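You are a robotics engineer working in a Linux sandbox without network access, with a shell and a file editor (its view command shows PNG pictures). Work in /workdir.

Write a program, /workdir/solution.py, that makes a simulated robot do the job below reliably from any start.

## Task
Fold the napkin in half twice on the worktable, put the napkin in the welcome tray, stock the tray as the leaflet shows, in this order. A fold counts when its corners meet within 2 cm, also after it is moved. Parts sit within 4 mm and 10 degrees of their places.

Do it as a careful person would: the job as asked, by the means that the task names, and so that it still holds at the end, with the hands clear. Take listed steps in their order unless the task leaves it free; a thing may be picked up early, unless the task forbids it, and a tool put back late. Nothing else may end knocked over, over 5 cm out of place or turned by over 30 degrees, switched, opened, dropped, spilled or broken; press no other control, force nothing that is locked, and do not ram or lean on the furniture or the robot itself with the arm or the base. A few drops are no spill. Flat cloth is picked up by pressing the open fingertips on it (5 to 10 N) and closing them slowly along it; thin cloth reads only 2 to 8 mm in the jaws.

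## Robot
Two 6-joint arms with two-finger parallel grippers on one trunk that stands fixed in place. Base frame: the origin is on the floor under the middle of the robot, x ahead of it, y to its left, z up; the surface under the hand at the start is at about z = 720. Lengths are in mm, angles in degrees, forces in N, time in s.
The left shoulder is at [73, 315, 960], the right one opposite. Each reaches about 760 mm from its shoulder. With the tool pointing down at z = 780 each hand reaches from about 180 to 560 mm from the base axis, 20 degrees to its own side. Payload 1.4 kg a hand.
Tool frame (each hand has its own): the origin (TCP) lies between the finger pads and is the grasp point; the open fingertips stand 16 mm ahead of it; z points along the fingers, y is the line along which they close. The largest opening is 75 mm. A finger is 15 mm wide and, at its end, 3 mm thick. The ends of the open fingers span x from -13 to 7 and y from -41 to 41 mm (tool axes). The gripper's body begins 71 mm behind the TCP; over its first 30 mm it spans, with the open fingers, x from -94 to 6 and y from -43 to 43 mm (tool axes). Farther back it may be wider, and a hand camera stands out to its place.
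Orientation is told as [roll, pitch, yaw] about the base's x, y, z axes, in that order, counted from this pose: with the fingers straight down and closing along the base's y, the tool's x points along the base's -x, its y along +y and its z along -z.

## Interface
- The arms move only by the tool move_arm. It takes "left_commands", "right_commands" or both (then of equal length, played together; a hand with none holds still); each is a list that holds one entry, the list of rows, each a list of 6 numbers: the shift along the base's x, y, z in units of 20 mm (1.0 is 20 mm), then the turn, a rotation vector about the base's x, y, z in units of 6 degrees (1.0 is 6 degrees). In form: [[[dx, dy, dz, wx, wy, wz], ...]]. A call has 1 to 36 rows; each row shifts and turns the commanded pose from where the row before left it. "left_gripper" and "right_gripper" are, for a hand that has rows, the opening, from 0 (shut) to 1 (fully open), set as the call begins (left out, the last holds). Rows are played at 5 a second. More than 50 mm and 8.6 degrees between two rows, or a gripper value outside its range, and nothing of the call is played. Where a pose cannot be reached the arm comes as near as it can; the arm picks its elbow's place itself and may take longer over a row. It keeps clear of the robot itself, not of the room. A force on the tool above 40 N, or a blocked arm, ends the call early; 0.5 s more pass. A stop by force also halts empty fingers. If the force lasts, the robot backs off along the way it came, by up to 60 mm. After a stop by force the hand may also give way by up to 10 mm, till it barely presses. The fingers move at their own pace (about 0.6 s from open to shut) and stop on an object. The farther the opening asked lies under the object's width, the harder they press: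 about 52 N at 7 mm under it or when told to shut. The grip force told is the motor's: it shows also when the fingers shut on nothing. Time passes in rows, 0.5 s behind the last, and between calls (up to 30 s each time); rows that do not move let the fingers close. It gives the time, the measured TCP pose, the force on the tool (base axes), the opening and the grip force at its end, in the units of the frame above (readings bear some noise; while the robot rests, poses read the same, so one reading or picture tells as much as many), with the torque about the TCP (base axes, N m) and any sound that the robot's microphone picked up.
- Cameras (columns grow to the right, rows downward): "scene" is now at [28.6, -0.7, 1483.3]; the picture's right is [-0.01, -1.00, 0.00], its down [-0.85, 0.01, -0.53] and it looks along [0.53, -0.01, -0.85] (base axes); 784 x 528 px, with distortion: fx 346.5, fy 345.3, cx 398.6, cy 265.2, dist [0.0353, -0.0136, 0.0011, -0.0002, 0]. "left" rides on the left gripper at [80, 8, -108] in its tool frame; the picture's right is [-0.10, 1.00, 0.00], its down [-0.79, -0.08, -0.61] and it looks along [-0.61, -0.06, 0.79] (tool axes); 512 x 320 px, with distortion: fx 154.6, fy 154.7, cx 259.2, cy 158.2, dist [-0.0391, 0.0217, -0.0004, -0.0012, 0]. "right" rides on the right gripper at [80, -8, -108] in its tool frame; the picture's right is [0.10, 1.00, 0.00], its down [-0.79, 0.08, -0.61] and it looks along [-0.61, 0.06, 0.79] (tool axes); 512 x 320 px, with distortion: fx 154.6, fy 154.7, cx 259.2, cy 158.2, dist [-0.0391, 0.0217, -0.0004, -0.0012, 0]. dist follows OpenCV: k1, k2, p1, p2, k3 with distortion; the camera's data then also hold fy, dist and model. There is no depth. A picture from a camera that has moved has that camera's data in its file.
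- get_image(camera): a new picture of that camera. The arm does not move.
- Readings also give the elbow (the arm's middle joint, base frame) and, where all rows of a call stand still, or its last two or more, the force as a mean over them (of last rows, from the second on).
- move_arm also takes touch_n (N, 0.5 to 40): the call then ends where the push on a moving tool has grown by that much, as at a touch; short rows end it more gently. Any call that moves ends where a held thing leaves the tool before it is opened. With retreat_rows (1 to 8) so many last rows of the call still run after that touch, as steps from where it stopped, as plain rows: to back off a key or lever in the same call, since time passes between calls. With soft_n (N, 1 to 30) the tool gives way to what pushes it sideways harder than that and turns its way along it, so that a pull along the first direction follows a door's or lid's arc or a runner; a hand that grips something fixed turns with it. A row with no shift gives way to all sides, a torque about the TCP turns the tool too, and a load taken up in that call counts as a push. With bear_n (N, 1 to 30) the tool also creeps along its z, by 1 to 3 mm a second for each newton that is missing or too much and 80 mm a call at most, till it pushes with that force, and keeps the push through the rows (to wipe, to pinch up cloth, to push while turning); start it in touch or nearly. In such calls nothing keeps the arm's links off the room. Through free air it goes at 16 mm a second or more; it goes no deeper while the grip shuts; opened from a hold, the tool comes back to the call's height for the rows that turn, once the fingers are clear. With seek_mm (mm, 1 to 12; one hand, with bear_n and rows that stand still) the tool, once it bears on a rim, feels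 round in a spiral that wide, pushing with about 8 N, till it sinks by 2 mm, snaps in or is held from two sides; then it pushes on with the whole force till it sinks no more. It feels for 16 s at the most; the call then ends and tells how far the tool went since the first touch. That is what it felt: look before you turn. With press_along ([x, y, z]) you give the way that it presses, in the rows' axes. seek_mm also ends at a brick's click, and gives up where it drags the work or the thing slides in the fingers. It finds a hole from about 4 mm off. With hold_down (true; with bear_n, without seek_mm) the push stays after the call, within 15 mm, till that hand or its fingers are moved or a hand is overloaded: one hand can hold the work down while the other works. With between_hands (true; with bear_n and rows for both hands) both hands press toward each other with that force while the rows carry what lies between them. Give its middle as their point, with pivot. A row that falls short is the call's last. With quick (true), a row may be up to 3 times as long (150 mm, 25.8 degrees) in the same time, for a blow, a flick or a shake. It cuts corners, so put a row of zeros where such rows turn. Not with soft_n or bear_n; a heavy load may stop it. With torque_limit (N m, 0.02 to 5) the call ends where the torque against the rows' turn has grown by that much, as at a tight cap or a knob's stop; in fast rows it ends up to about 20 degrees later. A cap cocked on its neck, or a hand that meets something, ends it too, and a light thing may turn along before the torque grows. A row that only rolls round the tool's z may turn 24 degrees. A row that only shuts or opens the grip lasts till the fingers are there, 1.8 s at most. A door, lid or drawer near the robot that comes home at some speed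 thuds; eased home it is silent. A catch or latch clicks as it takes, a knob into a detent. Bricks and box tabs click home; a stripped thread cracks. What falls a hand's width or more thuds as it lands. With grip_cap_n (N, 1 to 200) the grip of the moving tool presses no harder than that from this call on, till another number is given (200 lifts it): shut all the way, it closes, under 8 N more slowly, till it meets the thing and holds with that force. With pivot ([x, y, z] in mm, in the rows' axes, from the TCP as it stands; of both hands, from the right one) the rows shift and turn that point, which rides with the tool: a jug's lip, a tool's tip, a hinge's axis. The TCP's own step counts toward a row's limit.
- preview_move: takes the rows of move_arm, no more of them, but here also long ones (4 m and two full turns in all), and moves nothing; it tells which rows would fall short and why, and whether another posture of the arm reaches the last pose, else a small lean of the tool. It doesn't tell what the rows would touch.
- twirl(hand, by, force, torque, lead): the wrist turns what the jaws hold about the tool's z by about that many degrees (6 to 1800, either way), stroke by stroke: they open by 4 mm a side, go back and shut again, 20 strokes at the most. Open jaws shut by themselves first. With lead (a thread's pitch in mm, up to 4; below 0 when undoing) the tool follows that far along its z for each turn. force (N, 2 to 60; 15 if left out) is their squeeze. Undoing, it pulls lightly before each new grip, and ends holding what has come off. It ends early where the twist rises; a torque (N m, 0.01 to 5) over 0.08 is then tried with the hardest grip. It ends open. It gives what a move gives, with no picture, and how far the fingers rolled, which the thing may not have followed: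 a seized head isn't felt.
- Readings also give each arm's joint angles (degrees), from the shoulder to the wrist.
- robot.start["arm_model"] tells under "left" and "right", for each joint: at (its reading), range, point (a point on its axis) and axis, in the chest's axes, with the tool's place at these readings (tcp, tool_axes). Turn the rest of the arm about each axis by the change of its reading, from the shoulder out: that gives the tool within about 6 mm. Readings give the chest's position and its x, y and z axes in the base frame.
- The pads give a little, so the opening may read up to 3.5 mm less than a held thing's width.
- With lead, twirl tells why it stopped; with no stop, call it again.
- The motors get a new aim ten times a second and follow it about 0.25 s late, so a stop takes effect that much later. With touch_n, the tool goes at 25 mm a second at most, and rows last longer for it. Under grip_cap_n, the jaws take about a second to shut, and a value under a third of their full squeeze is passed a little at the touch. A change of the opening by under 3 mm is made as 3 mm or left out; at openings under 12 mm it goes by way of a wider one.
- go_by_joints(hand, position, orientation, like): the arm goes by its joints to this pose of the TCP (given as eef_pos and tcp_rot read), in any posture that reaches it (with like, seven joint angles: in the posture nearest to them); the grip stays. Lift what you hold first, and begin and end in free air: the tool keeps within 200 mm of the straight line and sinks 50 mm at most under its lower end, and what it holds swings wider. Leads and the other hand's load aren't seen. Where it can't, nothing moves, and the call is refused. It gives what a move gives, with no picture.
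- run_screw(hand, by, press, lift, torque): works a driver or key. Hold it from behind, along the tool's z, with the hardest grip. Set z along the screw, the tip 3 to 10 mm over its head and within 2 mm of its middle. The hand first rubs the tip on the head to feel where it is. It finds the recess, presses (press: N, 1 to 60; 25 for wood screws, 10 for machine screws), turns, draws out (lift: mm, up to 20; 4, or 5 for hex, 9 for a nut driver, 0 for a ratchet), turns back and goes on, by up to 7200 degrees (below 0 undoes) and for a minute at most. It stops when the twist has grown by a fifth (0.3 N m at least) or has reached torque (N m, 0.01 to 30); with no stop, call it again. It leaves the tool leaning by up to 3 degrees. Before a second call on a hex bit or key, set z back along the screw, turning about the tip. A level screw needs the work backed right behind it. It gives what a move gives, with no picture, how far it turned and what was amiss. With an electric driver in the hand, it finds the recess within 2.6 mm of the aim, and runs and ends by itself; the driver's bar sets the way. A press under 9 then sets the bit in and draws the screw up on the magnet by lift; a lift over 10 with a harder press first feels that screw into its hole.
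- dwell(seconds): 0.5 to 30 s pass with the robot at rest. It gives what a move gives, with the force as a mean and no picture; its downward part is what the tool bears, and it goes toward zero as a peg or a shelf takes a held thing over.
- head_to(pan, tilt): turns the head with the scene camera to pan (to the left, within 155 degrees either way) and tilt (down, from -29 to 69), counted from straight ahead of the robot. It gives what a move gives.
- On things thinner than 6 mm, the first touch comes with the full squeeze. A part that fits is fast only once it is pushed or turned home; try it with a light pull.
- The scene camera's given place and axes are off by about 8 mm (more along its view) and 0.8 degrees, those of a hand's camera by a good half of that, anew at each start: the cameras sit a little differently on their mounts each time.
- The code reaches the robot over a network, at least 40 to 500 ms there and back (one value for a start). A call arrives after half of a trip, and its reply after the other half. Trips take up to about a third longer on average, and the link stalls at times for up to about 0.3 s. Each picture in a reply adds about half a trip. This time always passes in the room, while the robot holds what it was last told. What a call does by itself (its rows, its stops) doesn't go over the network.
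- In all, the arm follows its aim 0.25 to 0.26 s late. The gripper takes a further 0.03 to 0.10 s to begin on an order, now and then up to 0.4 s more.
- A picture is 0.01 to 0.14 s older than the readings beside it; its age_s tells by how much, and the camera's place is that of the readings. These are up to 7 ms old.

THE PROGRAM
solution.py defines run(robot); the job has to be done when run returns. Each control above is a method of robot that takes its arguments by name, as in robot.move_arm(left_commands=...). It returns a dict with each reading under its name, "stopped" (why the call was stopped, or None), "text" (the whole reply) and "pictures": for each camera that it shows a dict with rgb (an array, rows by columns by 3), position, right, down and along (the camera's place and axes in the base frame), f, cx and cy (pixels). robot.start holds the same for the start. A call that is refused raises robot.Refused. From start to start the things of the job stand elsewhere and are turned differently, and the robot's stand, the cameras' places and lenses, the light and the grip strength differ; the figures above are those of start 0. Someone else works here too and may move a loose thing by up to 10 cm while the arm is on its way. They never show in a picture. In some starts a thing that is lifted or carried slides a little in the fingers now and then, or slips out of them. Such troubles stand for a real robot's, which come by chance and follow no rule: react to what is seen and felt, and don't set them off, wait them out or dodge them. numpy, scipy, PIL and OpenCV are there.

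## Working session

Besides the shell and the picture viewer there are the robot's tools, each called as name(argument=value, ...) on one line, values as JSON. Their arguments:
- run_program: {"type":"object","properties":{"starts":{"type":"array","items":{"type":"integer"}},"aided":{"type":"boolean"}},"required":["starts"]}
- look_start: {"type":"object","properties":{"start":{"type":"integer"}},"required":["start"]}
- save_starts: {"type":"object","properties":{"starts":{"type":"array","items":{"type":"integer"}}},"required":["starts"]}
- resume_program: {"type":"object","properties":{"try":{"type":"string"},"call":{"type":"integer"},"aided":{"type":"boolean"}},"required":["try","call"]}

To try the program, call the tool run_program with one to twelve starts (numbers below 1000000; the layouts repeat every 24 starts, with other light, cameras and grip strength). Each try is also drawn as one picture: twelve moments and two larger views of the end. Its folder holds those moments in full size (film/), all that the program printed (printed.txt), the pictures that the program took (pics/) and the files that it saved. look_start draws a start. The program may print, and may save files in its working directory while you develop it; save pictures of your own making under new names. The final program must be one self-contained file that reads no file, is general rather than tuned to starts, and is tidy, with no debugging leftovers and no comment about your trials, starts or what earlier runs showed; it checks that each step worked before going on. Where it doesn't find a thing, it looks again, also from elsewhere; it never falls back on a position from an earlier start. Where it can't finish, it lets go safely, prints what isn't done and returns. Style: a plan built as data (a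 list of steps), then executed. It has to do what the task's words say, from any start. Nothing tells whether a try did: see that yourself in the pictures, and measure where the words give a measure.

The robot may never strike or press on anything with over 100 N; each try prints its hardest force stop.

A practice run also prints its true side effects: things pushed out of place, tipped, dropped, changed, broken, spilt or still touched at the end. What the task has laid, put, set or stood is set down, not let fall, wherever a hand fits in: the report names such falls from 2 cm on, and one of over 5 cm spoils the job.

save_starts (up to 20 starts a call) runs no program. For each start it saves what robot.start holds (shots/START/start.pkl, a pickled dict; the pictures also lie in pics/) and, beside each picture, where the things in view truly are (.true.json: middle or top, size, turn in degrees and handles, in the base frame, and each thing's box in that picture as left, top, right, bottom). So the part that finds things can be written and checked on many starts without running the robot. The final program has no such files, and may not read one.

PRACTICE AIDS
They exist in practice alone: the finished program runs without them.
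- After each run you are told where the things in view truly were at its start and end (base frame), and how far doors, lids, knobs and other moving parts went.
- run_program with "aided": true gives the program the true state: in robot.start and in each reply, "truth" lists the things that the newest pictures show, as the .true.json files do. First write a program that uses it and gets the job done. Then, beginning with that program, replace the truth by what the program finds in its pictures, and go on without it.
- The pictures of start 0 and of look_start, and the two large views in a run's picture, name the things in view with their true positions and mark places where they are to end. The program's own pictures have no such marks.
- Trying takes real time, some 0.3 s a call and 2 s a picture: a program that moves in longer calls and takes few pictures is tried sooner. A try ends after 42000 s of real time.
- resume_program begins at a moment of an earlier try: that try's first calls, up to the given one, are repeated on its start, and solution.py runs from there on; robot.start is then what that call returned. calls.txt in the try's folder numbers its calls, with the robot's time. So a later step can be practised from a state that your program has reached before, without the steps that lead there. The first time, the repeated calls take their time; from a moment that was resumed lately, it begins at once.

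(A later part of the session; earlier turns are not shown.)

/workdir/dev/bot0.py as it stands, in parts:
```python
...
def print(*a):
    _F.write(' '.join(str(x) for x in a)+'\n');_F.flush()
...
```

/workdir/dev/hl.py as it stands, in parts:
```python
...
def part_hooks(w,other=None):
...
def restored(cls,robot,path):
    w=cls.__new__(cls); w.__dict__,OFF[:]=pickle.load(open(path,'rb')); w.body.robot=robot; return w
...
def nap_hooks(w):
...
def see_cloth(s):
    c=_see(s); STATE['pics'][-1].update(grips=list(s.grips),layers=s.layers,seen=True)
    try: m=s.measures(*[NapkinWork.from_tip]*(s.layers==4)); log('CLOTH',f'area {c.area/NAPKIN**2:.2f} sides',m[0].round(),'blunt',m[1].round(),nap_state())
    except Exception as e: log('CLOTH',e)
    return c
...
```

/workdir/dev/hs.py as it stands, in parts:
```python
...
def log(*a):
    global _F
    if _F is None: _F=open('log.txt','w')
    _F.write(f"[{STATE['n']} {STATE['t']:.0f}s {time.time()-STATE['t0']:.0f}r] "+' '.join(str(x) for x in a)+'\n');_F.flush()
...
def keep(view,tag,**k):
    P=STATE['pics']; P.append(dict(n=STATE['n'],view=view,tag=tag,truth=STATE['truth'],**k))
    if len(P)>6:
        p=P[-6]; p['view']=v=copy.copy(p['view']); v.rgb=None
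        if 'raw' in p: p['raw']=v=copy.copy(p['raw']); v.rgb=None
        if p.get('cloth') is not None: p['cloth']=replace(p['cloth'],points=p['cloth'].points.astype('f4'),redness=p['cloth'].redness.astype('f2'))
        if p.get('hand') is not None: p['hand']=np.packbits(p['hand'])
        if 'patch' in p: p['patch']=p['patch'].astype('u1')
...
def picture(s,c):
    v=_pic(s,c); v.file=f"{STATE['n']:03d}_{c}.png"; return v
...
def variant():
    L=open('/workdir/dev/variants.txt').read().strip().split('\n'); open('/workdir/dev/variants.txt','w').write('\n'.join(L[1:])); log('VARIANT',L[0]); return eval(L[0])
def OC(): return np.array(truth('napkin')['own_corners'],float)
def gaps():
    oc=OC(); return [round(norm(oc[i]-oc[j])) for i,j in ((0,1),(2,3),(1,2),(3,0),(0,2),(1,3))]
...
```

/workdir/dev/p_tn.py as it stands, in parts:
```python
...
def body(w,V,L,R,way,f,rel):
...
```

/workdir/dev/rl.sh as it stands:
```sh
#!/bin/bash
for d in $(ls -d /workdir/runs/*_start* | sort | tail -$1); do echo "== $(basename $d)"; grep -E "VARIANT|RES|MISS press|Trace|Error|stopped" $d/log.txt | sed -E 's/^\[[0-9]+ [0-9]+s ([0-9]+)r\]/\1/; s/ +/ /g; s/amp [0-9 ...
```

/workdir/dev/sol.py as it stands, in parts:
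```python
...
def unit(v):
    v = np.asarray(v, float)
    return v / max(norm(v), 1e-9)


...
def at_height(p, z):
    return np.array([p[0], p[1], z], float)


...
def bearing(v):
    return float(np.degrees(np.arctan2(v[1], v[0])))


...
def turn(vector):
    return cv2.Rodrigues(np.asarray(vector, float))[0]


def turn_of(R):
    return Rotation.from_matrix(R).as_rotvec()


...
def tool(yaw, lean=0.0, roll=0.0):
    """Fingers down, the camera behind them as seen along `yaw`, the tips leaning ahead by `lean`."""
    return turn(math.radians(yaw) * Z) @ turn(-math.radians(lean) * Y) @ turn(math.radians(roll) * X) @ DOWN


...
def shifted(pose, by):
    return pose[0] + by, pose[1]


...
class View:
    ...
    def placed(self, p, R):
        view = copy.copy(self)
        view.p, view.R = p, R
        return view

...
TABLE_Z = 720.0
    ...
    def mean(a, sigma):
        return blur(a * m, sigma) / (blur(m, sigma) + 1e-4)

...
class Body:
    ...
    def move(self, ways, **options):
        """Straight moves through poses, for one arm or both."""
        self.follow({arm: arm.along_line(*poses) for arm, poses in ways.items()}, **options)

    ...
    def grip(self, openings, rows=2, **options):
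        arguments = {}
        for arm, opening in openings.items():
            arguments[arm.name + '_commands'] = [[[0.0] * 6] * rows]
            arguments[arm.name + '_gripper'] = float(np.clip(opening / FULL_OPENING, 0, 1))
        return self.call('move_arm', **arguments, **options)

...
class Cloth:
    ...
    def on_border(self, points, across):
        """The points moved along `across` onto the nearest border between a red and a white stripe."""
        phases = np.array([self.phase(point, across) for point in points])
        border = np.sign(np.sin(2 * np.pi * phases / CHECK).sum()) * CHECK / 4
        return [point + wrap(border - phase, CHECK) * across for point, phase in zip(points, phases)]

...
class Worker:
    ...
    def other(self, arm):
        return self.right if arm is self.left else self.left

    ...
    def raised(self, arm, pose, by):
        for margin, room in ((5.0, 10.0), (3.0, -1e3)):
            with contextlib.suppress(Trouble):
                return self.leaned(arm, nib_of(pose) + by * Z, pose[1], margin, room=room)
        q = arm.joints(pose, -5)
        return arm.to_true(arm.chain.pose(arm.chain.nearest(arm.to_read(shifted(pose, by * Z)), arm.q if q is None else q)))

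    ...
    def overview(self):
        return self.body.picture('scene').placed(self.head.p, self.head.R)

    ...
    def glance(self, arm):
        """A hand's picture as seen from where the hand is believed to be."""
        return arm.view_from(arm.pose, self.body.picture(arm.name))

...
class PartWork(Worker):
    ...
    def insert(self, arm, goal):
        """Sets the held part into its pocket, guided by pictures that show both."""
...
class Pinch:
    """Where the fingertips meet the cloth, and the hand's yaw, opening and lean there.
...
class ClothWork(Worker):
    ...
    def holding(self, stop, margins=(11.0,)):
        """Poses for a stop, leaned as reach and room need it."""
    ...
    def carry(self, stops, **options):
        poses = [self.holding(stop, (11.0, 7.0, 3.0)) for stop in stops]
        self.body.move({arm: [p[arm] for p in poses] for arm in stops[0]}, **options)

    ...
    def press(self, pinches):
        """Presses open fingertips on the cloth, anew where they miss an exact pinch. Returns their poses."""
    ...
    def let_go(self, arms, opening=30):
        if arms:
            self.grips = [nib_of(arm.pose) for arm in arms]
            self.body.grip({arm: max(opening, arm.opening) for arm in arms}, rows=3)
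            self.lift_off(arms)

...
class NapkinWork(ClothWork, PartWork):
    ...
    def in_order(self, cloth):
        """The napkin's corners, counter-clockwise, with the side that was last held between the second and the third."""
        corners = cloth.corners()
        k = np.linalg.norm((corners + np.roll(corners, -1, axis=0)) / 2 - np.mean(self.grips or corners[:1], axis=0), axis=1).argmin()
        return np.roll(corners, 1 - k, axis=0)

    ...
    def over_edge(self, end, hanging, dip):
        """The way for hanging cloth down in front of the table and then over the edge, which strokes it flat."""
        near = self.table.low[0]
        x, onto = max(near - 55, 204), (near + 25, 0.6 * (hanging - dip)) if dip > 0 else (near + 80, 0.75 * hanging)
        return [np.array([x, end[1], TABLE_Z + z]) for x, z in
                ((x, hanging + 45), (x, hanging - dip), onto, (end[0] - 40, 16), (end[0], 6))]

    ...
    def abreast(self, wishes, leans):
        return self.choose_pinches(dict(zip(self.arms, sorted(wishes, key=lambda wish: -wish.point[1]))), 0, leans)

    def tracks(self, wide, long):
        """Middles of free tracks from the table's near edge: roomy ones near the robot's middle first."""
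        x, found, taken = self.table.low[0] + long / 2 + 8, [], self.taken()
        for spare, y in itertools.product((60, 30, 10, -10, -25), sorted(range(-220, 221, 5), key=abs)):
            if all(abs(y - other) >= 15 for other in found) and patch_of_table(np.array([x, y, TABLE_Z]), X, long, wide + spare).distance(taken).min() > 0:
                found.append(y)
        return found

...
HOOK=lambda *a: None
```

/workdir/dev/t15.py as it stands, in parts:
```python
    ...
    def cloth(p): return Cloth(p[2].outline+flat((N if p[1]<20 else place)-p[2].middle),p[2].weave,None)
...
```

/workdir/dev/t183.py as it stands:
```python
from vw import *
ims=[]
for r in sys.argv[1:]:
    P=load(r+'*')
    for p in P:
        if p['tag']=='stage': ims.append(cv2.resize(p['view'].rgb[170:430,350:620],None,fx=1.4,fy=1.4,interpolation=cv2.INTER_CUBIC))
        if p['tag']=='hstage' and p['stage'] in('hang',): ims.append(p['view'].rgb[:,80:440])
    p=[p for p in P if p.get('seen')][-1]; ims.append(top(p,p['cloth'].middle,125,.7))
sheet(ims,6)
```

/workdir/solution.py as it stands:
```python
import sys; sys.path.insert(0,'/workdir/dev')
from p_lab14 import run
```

```bash
cd /workdir/dev; cp -r src src_old20
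cat > k2.py <<'E'
from hl import *
def crease(w,o,hp=10,ho=74,narrow=12,olift=30,tilt=35,dip=90,cap=7.5,lat=40,dry=False):
    a,b,c,d=w.in_order(w.cloth); closed,free=w.cloth.on_border([(b+c)/2,(a+d)/2],unit(c-b+d-a)); across=unit(free-closed)
    s=np.sign(across[1]); arm=w.right if s>0 else w.left; B=w.other(arm)
    P=w.abreast([Pinch(closed+14*across,bearing(across),44,press=10,exact=True),Pinch(free-19*across,bearing(across),ho,press=hp,exact=True)],range(25,46,5)); p=P[arm]
    near=w.table.low[0]
    for dp,y,rolls in itertools.product((dip,60,-15),sorted(w.tracks(206,260),key=lambda y:abs(y-p.point[1]-s*lat))[:5],((0,0,0),(15,20,15),(30,35,30))):
        way=w.over_edge(np.array([near+245,y,TABLE_Z]),195,dp); top=at_height((p.point+lat*across+way[0])/2,way[0][2])
        rise=[{arm:(p.point+(top-p.point)*[t,u,h],tool(p.yaw+t*(90*s-p.yaw),p.lean-k*tilt))} for t,u,h,k in((0,.15,.3,.4),(.2,.5,.55,.8),(.5,.85,.8,1),(1,1,1,1))]
        down=[{arm:(q,turn(np.radians(r)*Y)@rise[-1][arm][1])} for q,r in zip(way,(*rolls,20,20))]
        try: [w.holding(st) for st in down+rise]; log('RES plan',dp,y,rolls,p.lean,P[B].lean); break
        except Trouble: pass
    if dry: return
    keep(w.overview(),'scene'); part_hooks(w,nap_hooks(w)); sol.HOOK('plan',P)
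    along=np.cross(across,Z)*s
    def snap(tag,h=None):
        keep(w.body.picture('scene').placed(w.head.p,w.head.R),'stage',stage=tag); C=OC()[o]
        if h: keep(w.glance(h),'hstage',stage='hang')
        log('RES',tag,max(gaps()),[[int(v@along),int(v@across),int(v[2])] for v in (C[1]-C[0],C[2]-C[3],C[3]-C[0])],arm.opening,B.opening)
    poses=w.press(P); snap('pressed')
    w.body.grip({arm:0},rows=11,grip_cap_n=60)
    if olift: w.body.move({arm:[shifted(poses[arm],olift*Z+olift**2/224*across)]},pace=10)
    snap('tent',B)
    w.body.grip({B:narrow},rows=14,grip_cap_n=cap); snap('crease',B)
    w.body.move({B:[shifted(poses[B],8*Z)]},pace=6)
    w.body.move({B:[w.raised(B,shifted(poses[B],u*across),z) for u,z in((10,14),(45,30),(130,120))]},pace=14,grips={B:26})
    w.carry(rise[:2],pace=28); snap('half'); w.carry(rise[2:]+down[:1],pace=25,rest=3); snap('hang')
    w.carry(down[1:],pace=18,loaded=True); snap('down'); w.let_go([arm]); w.see_cloth(); C=OC()
    log('RES end',max(gaps()),(C[o]-C.mean(0)).T.astype(int).tolist())
STATES={960:('095_start960/fold2_171',[0,3,2,1])}
@guarded
def run(robot):
    st,k=variant(); n,o=STATES[st]
    globals()[k.pop('f','crease')](restored(Job,robot,f'/workdir/runs/{n}.pkl'),o,**k)
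if __name__=='__main__':
    crease(restored(Job,None,'/workdir/runs/095_start960/fold2_171.pkl'),0,dry=True)
E
python k2.py | tail -3; cat hs.py | head -70; echo "960,dict()" > variants.txt; printf "import sys; sys.path.insert(0,'/workdir/dev')\nfrom k2 import run\n" > ../solution.py
```

```text
"""dev harness: logging wrappers round the built module"""
import sys,pickle,time,os,traceback
sys.path.insert(0,'/workdir/dev')
import sol
from sol import *
np.set_printoptions(precision=1,suppress=True,linewidth=200)
_F=None; STATE=dict(n=0,t=0,truth=None,t0=time.time(),pics=[])
def log(*a):
    global _F
    if _F is None: _F=open('log.txt','w')
    _F.write(f"[{STATE['n']} {STATE['t']:.0f}s {time.time()-STATE['t0']:.0f}r] "+' '.join(str(x) for x in a)+'\n');_F.flush()
_call=Body.call
def call(self,control,**k):
    r=_call(self,control,**k); STATE['n']+=1; self.last=r if 'left_eef_pos' in r else getattr(self,'last',None); STATE['t']=r.get('time_s',STATE['t'])
    if r.get('truth') is not None: STATE['truth']=r['truth']
    if control!='preview_move':
      for l in r['text'].split('\n'):
        if any(w in l for w in('reach','sound','touch','left the','slip','heard')): log('   !',l[:160])
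    if r['stopped']: log('   stopped',r['stopped'])
    return r
Body.call=call
def truth(name):
    T=[t for t in STATE['truth'] or [] if t['name']==name and 'centre' in t]
    return T[0] if T else None
def ypl(R):
    a=Rotation.from_matrix(R@DOWN.T).as_euler('xyz',degrees=True); return np.array([a[2],-a[1],a[0]])
def keep(view,tag,**k):
    P=STATE['pics']; P.append(dict(n=STATE['n'],view=view,tag=tag,truth=STATE['truth'],**k))
    if len(P)>6:
        p=P[-6]; p['view']=v=copy.copy(p['view']); v.rgb=None
        if 'raw' in p: p['raw']=v=copy.copy(p['raw']); v.rgb=None
        if p.get('cloth') is not None: p['cloth']=replace(p['cloth'],points=p['cloth'].points.astype('f4'),redness=p['cloth'].redness.astype('f2'))
        if p.get('hand') is not None: p['hand']=np.packbits(p['hand'])
        if 'patch' in p: p['patch']=p['patch'].astype('u1')
_pic=Body.picture
def picture(s,c):
    v=_pic(s,c); v.file=f"{STATE['n']:03d}_{c}.png"; return v
Body.picture=picture
_look=Body.look
def look(self,arm,*a,**k):
    v=_look(self,arm,*a,**k); fit,w,g,sp=self.last_fit
    log(f'  look {arm.name} fit {fit:.2f} innov',w.p-g.p,np.degrees(turn_of(w.R@g.R.T)),'resid',w.p-v.p,'at',arm.pose[0],ypl(arm.pose[1]),'mount',arm.mount,f'{arm.tip_match:.2f}')
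    keep(v,arm.name,pose=arm.pose,read=arm.read,opening=arm.opening,fit=fit,raw=w)
    return v
Body.look=look
def dump(): pickle.dump(STATE['pics'],open('pics.pkl','wb'))
def guarded(f):
    def run(robot):
        if 'arm_model' not in robot.start:
            pass
        try: f(robot)
        except Exception: log(traceback.format_exc()); print('EXC',traceback.format_exc()[-300:])
        finally: dump()
    return run

def setup(robot):
    """aided dev start: park, level, map in the true frame"""
    b=Body(robot)
    b.play({a:a.along_joints(a.joints(park(a))) for a in b.arms}); b.call('head_to',pan=0,tilt=58)
    head,mid=level_on_table(b.picture('scene'))
    off=flat(mid-[t for t in STATE['truth'] if t['name']=='worktable'][0]['top'][:2]); log('map off',off)
    head=head.moved(-off); M=TableMap(mid-off[:2])
    t=truth('welcome tray'); d=(M.points-t['centre'])@turn(np.radians(t['yaw'])*Z)
    cov=(abs(d[...,0])<140)&(abs(d[...,1])<200); M.add(head,cov)
    return b,head,M,cov
def park(a): return np.array([150,a.side*555,1000.]),tool(a.side*70,10)
def startno(): return int(os.getcwd().split('start')[-1])

def tsolids():
    if STATE.get('sid') is not STATE['all']: STATE['sid']=STATE['all']; STATE['sol']=_tsolids()
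```

resume_program(try="095_start960", call=171, aided=true)

```text
start 960: the program ran to its end; ended at 452 s after 42 calls; force stops 0; side effects: none; picture: runs/123_start960/film.png
truly, at the start (base frame, mm): napkin middle [457.0, 40.0, 742.0], its own corners [[462.0, 38.0, 720.0], [503.0, -40.0, 725.0], [401.0, 6.0, 721.0], [464.0, 132.0, 721.0]], 20% lying open; worktable top [660.0, -5.0, 720.0], turned -90.0 degrees; welcome tray top [536.0, -276.0, 726.0], turned 166.0 degrees; welcome tray middle [521.0, -337.0, 734.0], turned 166.0 degrees; schnapps flask middle [333.0, 363.0, 790.0], turned -149.0 degrees; cranberry jam jar middle [661.0, 262.0, 740.0], turned -86.0 degrees; apricot jam jar middle [267.0, 301.0, 740.0], turned 87.0 degrees; little honey jar middle [602.0, 360.0, 753.0], turned -122.0 degrees; pewter cup middle [539.0, 404.0, 751.0], turned 52.0 degrees; pewter cup middle [424.0, 365.0, 751.0], turned -92.0 degrees; souvenir cow bell middle [422.0, 285.0, 757.0], turned -92.0 degrees; wooden heart middle [410.0, 481.0, 730.0], turned 179.0 degrees; pantry board middle [463.0, 324.0, 724.0], turned -92.0 degrees
truly, at the end (base frame, mm): napkin middle [424.0, 34.0, 724.0], its own corners [[331.0, 71.0, 721.0], [330.0, 54.0, 722.0], [328.0, 53.0, 724.0], [325.0, 46.0, 724.0]], 27% lying open; worktable top [660.0, -5.0, 720.0], turned -90.0 degrees; welcome tray top [536.0, -276.0, 726.0], turned 166.0 degrees; welcome tray middle [521.0, -337.0, 734.0], turned 166.0 degrees; schnapps flask middle [333.0, 363.0, 790.0], turned -149.0 degrees; cranberry jam jar middle [661.0, 262.0, 740.0], turned -86.0 degrees; apricot jam jar middle [267.0, 301.0, 740.0], turned 87.0 degrees; little honey jar middle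 [602.0, 360.0, 753.0], turned -122.0 degrees; pewter cup middle [539.0, 404.0, 751.0], turned 52.0 degrees; pewter cup middle [424.0, 365.0, 751.0], turned -92.0 degrees; souvenir cow bell middle [422.0, 285.0, 757.0], turned -92.0 degrees; wooden heart middle [410.0, 481.0, 730.0], turned 179.0 degrees
```

```bash
cd /workdir/dev; ./rl.sh 1; python t183.py 123
```

```text
== 123_start960
0 VARIANT 960,dict()
1 RES plan 90 15 (15, 20, 15) 35 35
26 MISS press left op 74 -0.4 believed 1.4 along -1.4 z 0.9 roll -0.1
26 MISS press right op 44 -3.7 believed -5.3 along 1.1 z 1.1 roll -0.2
58 MISS press right op 44 0.4 believed -1.5 along -1.8 z 1.2 roll 0.2
60 RES pressed 294 [[-1, 0, -3], [2, 0, -1], [290, -6, -2]] 44.1 73.7
101 RES tent 293 [[-1, -1, -3], [1, 2, -1], [290, -8, -2]] 2.3 73.7
141 ! stopped in row 1 (left hand): the held thing left the tool; the commanded pose is now the measured one
141 stopped stopped in row 1 (left hand): the held thing left the tool; the commanded pose is now the measured one
145 RES crease 242 [[-10, -8, -4], [1, 2, -1], [229, -19, -3]] 2.3 10.6
182 RES half 164 [[-9, -11, -2], [2, 1, -1], [149, -42, -1]] 2.3 26.6
200 RES hang 30 [[5, -19, -7], [-12, 0, -2], [17, -23, -3]] 2.3 26.6
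234 RES down 24 [[-6, -23, 2], [-2, 0, 1], [-1, -15, 0]] 2.3 26.6
262 RES end 26 [[2, -3, 0, 1], [15, -10, -3, -2], [-1, 1, 1, 0]]
```

View /workdir/dev/a.png

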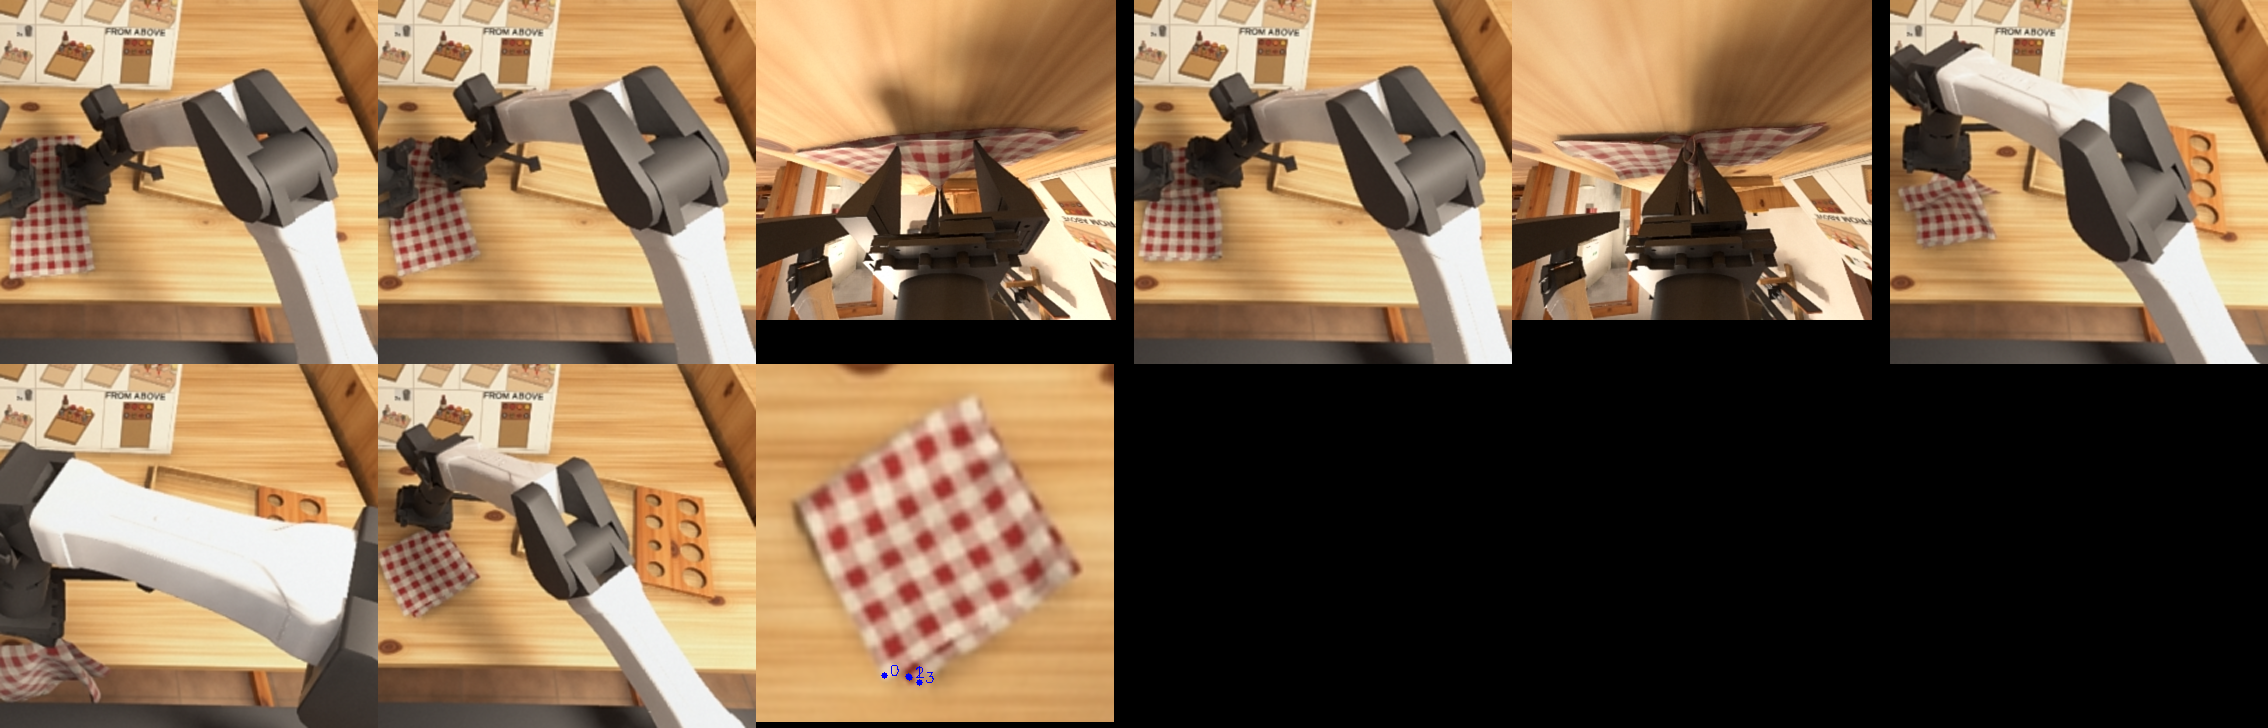

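```bash
cd /workdir/dev; echo "960,dict(narrow=26,hp=12)" > variants.txt; sed -i "s/poses=w.press(P); snap('pressed')/poses=w.press(P)/; s/^    snap('tent',B)$//" k2.py; sed -i 's/rgb\[170:430,350:620\]/rgb[200:460,250:520]/' t183.py
```

```text
(no output)
```

resume_program(try="095_start960", call=171, aided=true)

```text
start 960: the program ran to its end; ended at 451 s after 38 calls; force stops 0; side effects: none; picture: runs/124_start960/film.png
truly, at the start (base frame, mm): napkin middle [457.0, 40.0, 742.0], its own corners [[462.0, 38.0, 720.0], [503.0, -40.0, 725.0], [401.0, 6.0, 721.0], [464.0, 132.0, 721.0]], 20% lying open; worktable top [660.0, -5.0, 720.0], turned -90.0 degrees; welcome tray top [536.0, -276.0, 726.0], turned 166.0 degrees; welcome tray middle [521.0, -337.0, 734.0], turned 166.0 degrees; schnapps flask middle [333.0, 363.0, 790.0], turned -149.0 degrees; cranberry jam jar middle [661.0, 262.0, 740.0], turned -86.0 degrees; apricot jam jar middle [267.0, 301.0, 740.0], turned 87.0 degrees; little honey jar middle [602.0, 360.0, 753.0], turned -122.0 degrees; pewter cup middle [539.0, 404.0, 751.0], turned 52.0 degrees; pewter cup middle [424.0, 365.0, 751.0], turned -92.0 degrees; souvenir cow bell middle [422.0, 285.0, 757.0], turned -92.0 degrees; wooden heart middle [410.0, 481.0, 730.0], turned 179.0 degrees; pantry board middle [463.0, 324.0, 724.0], turned -92.0 degrees
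truly, at the end (base frame, mm): napkin middle [425.0, 31.0, 724.0], its own corners [[328.0, 61.0, 723.0], [331.0, 50.0, 721.0], [327.0, 41.0, 723.0], [326.0, 43.0, 724.0]], 27% lying open; worktable top [660.0, -5.0, 720.0], turned -90.0 degrees; welcome tray top [536.0, -276.0, 726.0], turned 166.0 degrees; welcome tray middle [521.0, -337.0, 734.0], turned 166.0 degrees; schnapps flask middle [333.0, 363.0, 790.0], turned -149.0 degrees; cranberry jam jar middle [661.0, 262.0, 740.0], turned -86.0 degrees; apricot jam jar middle [267.0, 301.0, 740.0], turned 87.0 degrees; little honey jar middle [602.0, 360.0, 753.0], turned -122.0 degrees; pewter cup middle [539.0, 404.0, 751.0], turned 52.0 degrees; pewter cup middle [424.0, 365.0, 751.0], turned -92.0 degrees; souvenir cow bell middle [422.0, 285.0, 757.0], turned -92.0 degrees; wooden heart middle [410.0, 481.0, 730.0], turned 179.0 degrees
```

```bash
cd /workdir/dev; ./rl.sh 1; python t183.py 124
```

```text
== 124_start960
0 VARIANT 960,dict(narrow=26,hp=12)
1 RES plan 90 15 (15, 20, 15) 35 35
28 MISS press left op 74 1.1 believed 0.7 along -2.7 z 0.3 roll -0.1
28 MISS press right op 44 -3.8 believed -4.6 along 0.8 z 1.2 roll -0.1
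55 MISS press right op 44 1.5 believed 1.2 along -2.4 z 1.5 roll 0.2
136 RES crease 246 [[-1, -1, -3], [2, 2, -1], [242, -16, -2]] 1.9 24.7
171 RES half 129 [[-1, -2, -2], [2, 0, -1], [122, -34, -1]] 1.9 27.0
190 RES hang 24 [[5, -14, -3], [-11, -7, -2], [16, -15, 0]] 1.9 27.0
221 RES down 20 [[-3, -18, 1], [-3, -8, 2], [0, -11, -2]] 1.9 27.0
244 RES end 20 [[0, -2, -1, 3], [12, -5, -7, 1], [0, 1, 0, -1]]
```

```bash
cd /workdir/dev; cat > t191.py <<'E'
import re,glob,sys,collections
import numpy as np
R=collections.defaultdict(list)
for run in sys.argv[1:]:
  for d in sorted(glob.glob(f'/workdir/runs/{run}_*')):
    kind='start';n0=0;areas=[]
    for l in open(d+'/log.txt'):
        m=re.match(r'\[(\d+) ',l)
        if not m: continue
        n=int(m[1])
        if 'CLOTH area' in l:
            a=l.split('area ')[1][:4]
            if not areas or areas[-1]!=a: areas.append(a)
        if 'DID spread' in l and kind: R[run,kind].append((n-n0,' '.join(a[2:] for a in areas[:9]))); kind=None
        elif 'DID' in l and 'False' in l and not kind: kind=l.split('DID ')[1].split()[0]; n0=n; areas=[]
    if kind and n-n0>100: R[run,kind].append((-(n-n0),' '.join(a[2:] for a in areas[:9])))
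for k,v in R.items():
    print(k,[x[0] for x in v])
    if k[1]!='start':
        for x in v[:9]: print('    ',x)
E
python t191.py 114 119 122; cat src/g_cloth.py
```

```text
('114', 'start') [388, 469, 102, 105, 119, 117, 193, 100, 101, 227, 108, 1047]
('114', 'fold_again') [406, 157, 204, 230, -450, 361, 246, -946, 159, 423, 96, -414, -1443, 1151, 580, 91, 72, 169]
     (406, '27 34 66 62 68 80 81 85 86')
     (157, '27 47 43 46 62 63 92 93 96')
     (204, '26 19 22 46 76 73 93 95 96')
     (230, '27 23 29 38 58 56 60 84 95')
     (-450, '26 17 20 19 25 41 61 73 68')
     (361, '28 27 39 69 66 72 71 75 71')
     (246, '26 19 16 38 45 95 98 93 89')
     (-946, '28 19 22 24 14 18 20 22 41')
     (159, '27 46 45 79 83 84 93 88 93')
('114', 'swivel') [130, -197]
     (130, '50 49 50 51 44 51 88 95 96')
     (-197, '49 17 39 62 90 95 92 94 95')
('114', 'fold_once') [149, 167, 120]
     (149, '51 86 87 86 97 99 91 96')
     (167, '52 88 82 88 81 94 98 92 91')
     (120, '54 51 20 65 90 97 94')
('114', 'put_in_tray') [106]
     (106, '29 42 88 86 90 94 96')
('119', 'start') [247, 105, 186, 137, 119, 132, 244, 132, -384, 89, 85, 212]
('119', 'swivel') [101, -260]
     (101, '48 86 92 91 94 96 99')
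     (-260, '49 42 41 39 40 38 48 62 78')
('119', 'fold_once') [-208]
     (-208, '52 88 92 89 88 89 86 84 73')
('122', 'start') [117, 130, 458, 91, 134, 126, 118, 307, 115, -424, 120, 102]
('122', 'first') [113, -213, 147, -242, 88, -126, 112, 164, 237]
     (113, '25 30 56 91 94 97')
     (-213, '28 39 43 44 41 81 82 86 81')
     (147, '26 27 26 22 47 82 87 99')
     (-242, '26 18 19 26 27 32 35 62 86')
     (88, '23 31 38 87 98')
     (-126, '27 31 30 31 32 34')
     (112, '24 38 49 76 94 95')
     (164, '28 27 22 33 34 94 96')
     (237, '26 35 64 79 77 83 91 93 95')
('122', 'fold_once') [-123, -155]
     (-123, '51 42 53 49 52 51 52')
     (-155, '52 83 84 88 84 85 89 87 75')
# ---------------------------------------------------------------- seeing the napkin

NAPKIN = 291.5
CHECK = 27.3


@dataclass
class Bend:
    """A convex bend of an outline: its point, the ways along the outline from it, and its angle."""
    point: np.ndarray
    ahead: np.ndarray
    behind: np.ndarray
    angle: float
    index: int

    @property
    def inward(self):
        return heading(bearing(self.ahead) + self.angle / 2)

    @property
    def hold(self):
        """Where to pinch it, and the hand's yaw."""
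        inset = np.clip(19 / np.tan(np.radians(self.angle / 2)), 15, 38)
        return self.point + inset * self.inward, bearing(self.inward)


@dataclass
class Cloth:
    """The napkin's outline on the table, counter-clockwise, a point every two millimetres.

    `weave` holds, for each point, four times the direction of the checks beside it as a complex number.
    `redness` is the pattern at the `points` inside the outline.
    """
    outline: np.ndarray
    weave: np.ndarray
    points: np.ndarray
    redness: np.ndarray

    def phase(self, point, across):
        """How far a point lies beyond the middle of the nearest red stripe, counted along `across`."""
        d = self.points - point
        weights = np.exp(-(d @ across / 20) ** 2 / 2 - (d @ np.cross(Z, across) / 25) ** 2 / 2)
        return -np.angle((weights * self.redness) @ np.exp(2j * np.pi * (d @ across) / CHECK)) * CHECK / (2 * np.pi)

    def on_border(self, points, across):
        """The points moved along `across` onto the nearest border between a red and a white stripe."""
        phases = np.array([self.phase(point, across) for point in points])
        border = np.sign(np.sin(2 * np.pi * phases / CHECK).sum()) * CHECK / 4
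        return [point + wrap(border - phase, CHECK) * across for point, phase in zip(points, phases)]

    @property
    def area(self):
        return cv2.contourArea(self.outline[:, :2].astype(np.float32))

    @property
    def middle(self):
        m = cv2.moments(self.outline[:, :2].astype(np.float32))
        return np.array([m['m10'] / m['m00'], m['m01'] / m['m00'], TABLE_Z])

    def corners(self):
        """The corners of the four straight sides that fit the outline best: near right, far right, far left, near left."""
        box = cv2.boxPoints(cv2.minAreaRect(self.outline[:, :2].astype(np.float32))).astype(float)
        box = np.c_[box, np.full(4, TABLE_Z)]
        box = box[np.argsort([bearing(p - box.mean(0)) for p in box])]
        sides, tangents = [], np.roll(self.outline, -2, axis=0) - np.roll(self.outline, 2, axis=0)
        for a, b in zip(box, np.roll(box, -1, axis=0)):
            u = unit(b - a)
            n = np.cross(Z, u)
            s, d = (self.outline - a) @ u, (self.outline - a) @ n
            near = (np.abs(s / norm(b - a) - 0.5) < 0.42) & (d < 0.4 * np.abs((box - a) @ n).max()) & (tangents @ u > 6.5)
            slope, offset = np.polyfit(s[near], d[near], 1) if near.sum() > 5 else (0, 0)
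            sides.append((a + offset * n, u + slope * n))
        return np.array([p + u * np.linalg.lstsq(np.c_[u, -v], q - p, rcond=None)[0][0]
                         for (p, u), (q, v) in zip(sides[-1:] + sides[:-1], sides)])

    def sides(self):
        """The lengths of the right, far, left and near side."""
        corners = self.corners()
        return np.linalg.norm(np.roll(corners, -1, axis=0) - corners, axis=1)

    def bends(self):
        n = 14
        ahead, behind = (np.roll(self.outline, k, axis=0) - self.outline for k in (-n, n))
        angles = np.degrees(np.arctan2(np.cross(ahead, behind)[:, 2], (ahead * behind).sum(1))) % 360
        bends = []
        for i in np.flatnonzero((angles == ndimage.minimum_filter1d(angles, 2 * n + 1, mode='wrap')) & (angles < 165)):
            sides = [self.outline.take(i + way * np.arange(4, 24), axis=0, mode='wrap') for way in (1, -1)]
            u, v = (unit(side[10:].mean(0) - side[:10].mean(0)) for side in sides)
            along = np.linalg.lstsq(np.c_[u, -v], sides[1].mean(0) - sides[0].mean(0), rcond=None)[0][0]
            tip = sides[0].mean(0) + along * u - self.outline[i]
            bends.append(Bend(self.outline[i] + unit(tip) * min(norm(tip), 6), u, v, (bearing(v) - bearing(u)) % 360, i))
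        return [bend for bend in bends if bend.angle < 165]

    def alignment(self, indices, way):
        """How well the checks beside these points of the outline follow a direction, from -1 to 1."""
        return (self.weave.take(indices, mode='wrap') * np.exp(-4j * np.radians(bearing(way)))).real.mean()

    def squareness(self, bend):
        """How much a bend looks like one of the napkin's own corners, from 0 to 1."""
        steps = np.arange(4, 24)
        aligned = min(self.alignment(bend.index + steps, bend.ahead), self.alignment(bend.index - steps, bend.behind))
        return np.clip(aligned / 0.6, 0, 1) * np.clip((35 - abs(bend.angle - 88)) / 20, 0, 1)

    def hems(self):
        """Stretches of the outline between two bends as (merit, start, end). Long, straight ones along the checks are best."""
        found = []
        for a, b in itertools.permutations(self.bends(), 2):
            chord = b.point - a.point
            part = np.arange(a.index, a.index + (b.index - a.index) % len(self.outline)) % len(self.outline)
            if 110 < norm(chord) < 1.25 * NAPKIN and 2 * len(part) < 1.5 * norm(chord):
                off = np.abs((self.outline[part] - a.point) @ np.cross(Z, unit(chord)))
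                merit = norm(chord) * (0.3 + 0.7 * self.alignment(part, chord)) - 2.5 * off.mean()
                merit += sum(50 * self.squareness(bend) - 0.4 * max(bend.angle - 100, 0) for bend in (a, b))
                found.append((merit - 3 * max(norm(chord) - NAPKIN - 14, 0), a, b))
        return sorted(found, key=lambda hem: -hem[0])

    def far_sides(self):
        """For a heap: pairs of bends, far enough apart for two hands, as (merit, right, left). The farthest are best."""
        return [(2 * (a.point[0] + b.point[0]), a, b) for a, b in itertools.permutations(self.bends(), 2)
                if b.point[1] - a.point[1] > 105]


def stripe_phase(view, hidden_by, point, across):
    """How far a point of flat cloth lies beyond the middle of the nearest red stripe in a hand's picture."""
    s, d = np.meshgrid(np.arange(-1.5 * CHECK, 1.5 * CHECK + 0.1, 0.5), np.arange(-14, 15.0))
    uv = view.project(point + s[..., None] * across + d[..., None] * np.cross(Z, across))
    L, shown = logs(sample(view.rgb, uv)), sample(hidden_by.astype(np.float32), uv) < 0.01
    waves = np.stack([np.ones_like(s), np.cos(2 * np.pi * s / CHECK), np.sin(2 * np.pi * s / CHECK)], -1)
    _, cos, sin = np.linalg.lstsq(waves[shown], (L[..., 0] - L[..., 1])[shown], rcond=None)[0]
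    HOOK('stripes', math.hypot(cos, sin), sample(view.rgb, uv) * shown[..., None], view)
    if math.hypot(cos, sin) < 0.03:
        raise Trouble('the napkin is not where it was seen')
    return -math.atan2(sin, cos) * CHECK / (2 * np.pi)


def find_cloth(view, table, ignored, height):
    """The largest patch of red and white checks on the table, outside the `ignored` cells; None if there is none."""
    points = table.points + (height - TABLE_Z) * Z
    uv = view.project(points)
    L = logs(sample(view.rgb.astype(np.float32), uv))
    red, yellow = blur(L[..., 0] - L[..., 1], 0.5), blur(L[..., 1] - L[..., 2], 0.6)
    wood = table.known & view.shows(uv)
    paler = np.median(yellow[wood]) - yellow
    pale = (paler > 0.165) & (L.max(-1) > 3.7) & view.shows(uv) & ~ignored
    checks = shrink(pale & (red > np.median(red[wood]) + 0.3), 1)
    count, labels, stats, _ = cv2.connectedComponentsWithStats(shrink(grow(pale & grow(checks, 15), 1), 2).astype(np.uint8))
    if count < 2 or stats[1:, 4].max() * CELL ** 2 < 6000:
        return None
    core = ndimage.binary_fill_holes(grow(labels == 1 + stats[1:, 4].argmax(), 2) & pale)
    around = grow(core, 12) & ~grow(core, 6) & ~pale & ~ignored
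    white = shrink(core, 1) & (red < local_mean(red, shrink(core, 1), 6))
    level = local_mean(yellow, around, 8)
    share = (level - yellow) / np.maximum(level - local_mean(yellow, white, 6), 0.1)
    mask = ndimage.binary_fill_holes(shrink(core, 2) | grow(core, 5) & (share > 0.5) & ~ignored)
    mask = grow(shrink(mask, 1), 1)
    fine = cv2.resize(blur(mask, 0.8), None, fx=2, fy=2) > 0.5
    contour = max(cv2.findContours(fine.astype(np.uint8), cv2.RETR_EXTERNAL, cv2.CHAIN_APPROX_NONE)[0], key=len)[:, 0]
    line = table.low + (contour[:, ::-1] - 0.5) * CELL / 2
    line = ndimage.gaussian_filter1d(line, 1.5, axis=0, mode='wrap')
    if cv2.contourArea(line.astype(np.float32), True) < 0:
        line = line[::-1]
    marks = np.r_[0, np.cumsum(np.linalg.norm(np.diff(line, axis=0), axis=1))]
    line = resampled(line, marks, np.arange(0, marks[-1], 2))
    cells = tuple(np.clip((line - table.low) / CELL, 0, np.array(mask.shape) - 1).astype(int).T)
    inner = shrink(mask, 1)
    pattern = (red - local_mean(red, inner, 5)) * inner
    ways, power = np.arange(0, 180, 15), []
    for way in ways:
        phase = points @ heading(way) * 2 * np.pi / CHECK
        power.append(blur(blur(pattern * np.cos(phase), 6) ** 2 + blur(pattern * np.sin(phase), 6) ** 2, 4)[cells])
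    weave = np.exp(4j * np.radians(ways)) @ power / (np.sum(power, axis=0) + 1e-9)
    weave /= np.abs(weave) + 0.15
    return Cloth(np.c_[line, np.full(len(line), TABLE_Z)], weave, table.points[inner], pattern[inner])
```

```bash
cd /workdir/dev; for d in ../runs/119_*; do echo "== ${d##*start}"; grep -E "STAGE 2|DID (fold|swiv|put)" $d/log.txt | sed -E 's/^\[[^]]*\] +//; s/ +/ /g; s/xy [0-9]+ z \[[^]]*\]//; s/STAGE 2 |DID |gaps //g; s/ ?[123][0-9][0-9][],]//g' | tr '\n' ';' | cut -c1-420; echo; done
```

```text
== 1032
fold_once True [ 4, 5, ;swivel True [ 5, 7, ;ridge [ 3, 3,  [25.1, 1.8];shut [ 4, 7,  [2.3, 1.8];hang [44, 40, 35, 13, 32, 53]  [2.3, 1.8];fold_again False [48, 15, 41, 7, 10, 54] ;

== 1034
fold_once True [ 2, 13, ;swivel True [ 2, 9, ;ridge [ 3, 9,  [25.2, 2.6];shut [ 4, 9,  [4.1, 2.6];hang [26, 15, 6, 13, 26, 14]  [4.1, 2.6];fold_again True [14, 7, 5, 10, 11, 6] ;

== 1036
fold_once True [ 7, 6, ;swivel True [ 5, 5, ;lifted [ 4, 4,  [1.9];

== 1038
fold_once True [ 13, 6, ;swivel True [ 12, 3, ;ridge [ 11, 3,  [25.9, 2.4];shut [ 27, 3,  [2.9, 2.4];hang [12, 35, 31, 5, 34, 13]  [2.9, 2.4];fold_again False [9, 27, 30, 7, 32, 11] ;

== 1039
fold_once True [ 17, 6, ;swivel True [ 16, 7, ;ridge [ 14, 4,  [1.7, 24.4];shut [ 14, 7,  [1.7, 2.6];hang [38, 42, 15, 29, 46, 32]  [1.7, 2.6];fold_again False [26, 12, 5, 19, 30, 9] ;

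== 1041
fold_once True [ 16, 8, ;swivel True [ 13, 7, ;ridge [ 25, 5,  [2.2, 25.4];shut [ 39, 5,  [2.2, 3.0];hang [44, 42, 66, 7, 34, 42]  [2.2, 3.0];fold_again False [49, 8, 51, 7, 3, 46] ;

== 1043
fold_once True [ 7, 14, ;swivel True [ 6, 13, ;ridge [ 5, 13,  [2.9, 27.0];shut [ 5, 13,  [2.9, 2.7];hang [28, 52, 12, 21, 34, 44]  [2.9, 2.7];fold_again True [15, 15, 2, 15, 13, 15] ;

== 1044
fold_once True [ 23, 5, ;swivel False [ 23, 5, ;fold_once True [ 7, 8, ;swivel True [ 7, 8, ;ridge [ 5, 7,  [26.2, 1.6];shut [ 19, 7,  [3.3, 1.6];hang [39, 14, 40, 5, 9, 39]  [3.3, 1.6];fold_again False [40, 9, 41, 5, 13, 42] ;

== 1046

== 1048
fold_once True [ 81, 2, ;swivel False [ 79, 4, ;

== 1050
fold_once True [ 5, 7, ;swivel True [ 4, 8, ;ridge [ 4, 7,  [25.8, 1.7];shut [ 4, 14,  [2.7, 1.7];hang [26, 38, 10, 21, 34, 32]  [2.7, 1.7];fold_again False [14, 9, 4, 20, 16, 7] ;

== 1052
fold_once False [16, 39, ;
```

```bash
cd /workdir/dev; echo "960,dict(narrow=30,hp=12,tilt=56,l0=40)" > variants.txt; sed -i "s/lat=40,dry/lat=40,l0=25,dry/; s/range(25,46,5)/range(l0,46,5)/; s/; snap('crease',B)//; s/; snap('half')//; s/; snap('down')//" k2.py; python - <<'E'
import sys; sys.path.insert(0,'/workdir/dev')
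import os; os.chdir('/tmp')
import k2
from k2 import *
k2.log=print
w=restored(Job,None,'/workdir/runs/095_start960/fold2_171.pkl')
crease(w,0,dry=True,tilt=56,l0=40)
for x,z in((205,240),(205,105),(285,60),(465,16),(505,6)):
  for y in(15,-60,-120):
    try: print(x,z,y,ypl(w.holding({w.right:(np.array([x,y,720.+z]),tool(90,-16))})[w.right][1]),end=' | ')
    except Trouble: print('no',end=' | ')
  print()
E
sed -n 47,74p src/k_hands.py; grep -n -A6 "^def tool" src/*.py
```

```text
    def room(self, arm, q, opening):
        """How far an arm is from the things around it, and all of it but the fingers from the table."""
        middles, radii = arm.shape(q, opening)
        return min(clearance((middles, radii), self.solids()), (middles[:, 2] - radii)[2 * len(FINGER):].min() - TABLE_Z)

    def leaned(self, arm, point, R, margin=7.0, least=-30, room=-1e3, opening=30.0):
        """The pose with the nib at a point, leaned outward from `R` as little as reach and room allow."""
        axis = np.cross(unit(flat(point) - arm.chain.base), Z)
        for lean in sorted(range(least, 90, 5), key=abs):
            pose = by_nib(point, turn(np.radians(lean) * axis) @ R)
            q = arm.joints(pose, margin=margin)
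            if q is not None and (room < 0 or self.room(arm, q, opening) > room):
                return pose
        raise Trouble(f'the {arm.name} hand cannot reach {point.round()}')

    @staticmethod
    def gap(poses, opening):
        """How far hands at these poses are from each other."""
        shapes = [arm.shape(arm.joints(pose, margin=1), opening) for arm, pose in poses.items()]
        return gap_between(*shapes) if len(shapes) > 1 else np.inf

    def raised(self, arm, pose, by):
        for margin, room in ((5.0, 10.0), (3.0, -1e3)):
            with contextlib.suppress(Trouble):
                return self.leaned(arm, nib_of(pose) + by * Z, pose[1], margin, room=room)
        q = arm.joints(pose, -5)
        return arm.to_true(arm.chain.pose(arm.chain.nearest(arm.to_read(shifted(pose, by * Z)), arm.q if q is None else q)))

src/a_geometry.py:85:def tool(yaw, lean=0.0, roll=0.0):
src/a_geometry.py-86-    """Fingers down, the camera behind them as seen along `yaw`, the tips leaning ahead by `lean`."""
src/a_geometry.py-87-    return turn(math.radians(yaw) * Z) @ turn(-math.radians(lean) * Y) @ turn(math.radians(roll) * X) @ DOWN
src/a_geometry.py-88-
src/a_geometry.py-89-
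src/a_geometry.py-90-def blend(a, b, t):
src/a_geometry.py-91-    return a[0] + t * (b[0] - a[0]), turn(t * turn_of(b[1] @ a[1].T)) @ a[1]Traceback (most recent call last):
  File "<stdin>", line 7, in <module>
  File "/workdir/dev/k2.py", line 5, in crease
    P=w.abreast([Pinch(closed+14*across,bearing(across),44,press=10,exact=True),Pinch(free-19*across,bearing(across),ho,press=hp,exact=True)],range(l0,46,5)); p=P[arm]
                                                                                                                                                                 ~^^^^^
TypeError: 'NoneType' object is not subscriptable
```

```bash
cd /workdir/dev; echo "960,dict(narrow=30,hp=12,tilt=55)" > variants.txt; python - <<'E'
import sys; sys.path.insert(0,'/workdir/dev')
import os; os.chdir('/tmp')
import k2
from k2 import *
k2.log=print
w=restored(Job,None,'/workdir/runs/095_start960/fold2_171.pkl')
crease(w,0,dry=True,tilt=55)
for x,z,r in((205,240,15),(205,105,20),(285,60,15),(465,16,20),(505,6,20),(505,6,40)):
  for y in(15,-60,-120):
    R=turn(np.radians(r)*Y)@tool(90,-20)
    try: print(x,z,y,np.degrees(turn_of(w.holding({w.right:(np.array([x,y,720.+z]),R)})[w.right][1]@R.T)),end=' | ')
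    except Trouble: print('no',end=' | ')
  print()
E
```

```text
RES plan 90 15 (30, 35, 30) 35 35
205 240 15 [ 27.2 -12.5  -0. ] | 205 240 -60 [ 21.4 -12.9  -0. ] | 205 240 -120 [ 19.5 -15.7  -0. ] | 
no | no | no | 
285 60 15 [ 8.1 -5.8 -0. ] | 285 60 -60 [0. 0. 0.] | 285 60 -120 [0. 0. 0.] | 
465 16 15 [ 21.5 -27.6  -0. ] | 465 16 -60 [ 12.7 -21.5  -0. ] | 465 16 -120 [  6.1 -13.7   0. ] | 
505 6 15 [ 26.  -36.7  -0. ] | 505 6 -60 [ 16.6 -30.8  -0. ] | 505 6 -120 [  9.4 -23.2  -0. ] | 
505 6 15 [ 31.8 -44.9   0. ] | 505 6 -60 [ 23.7 -44.    0. ] | 505 6 -120 [ 15.  -37.1   0. ] | 
```

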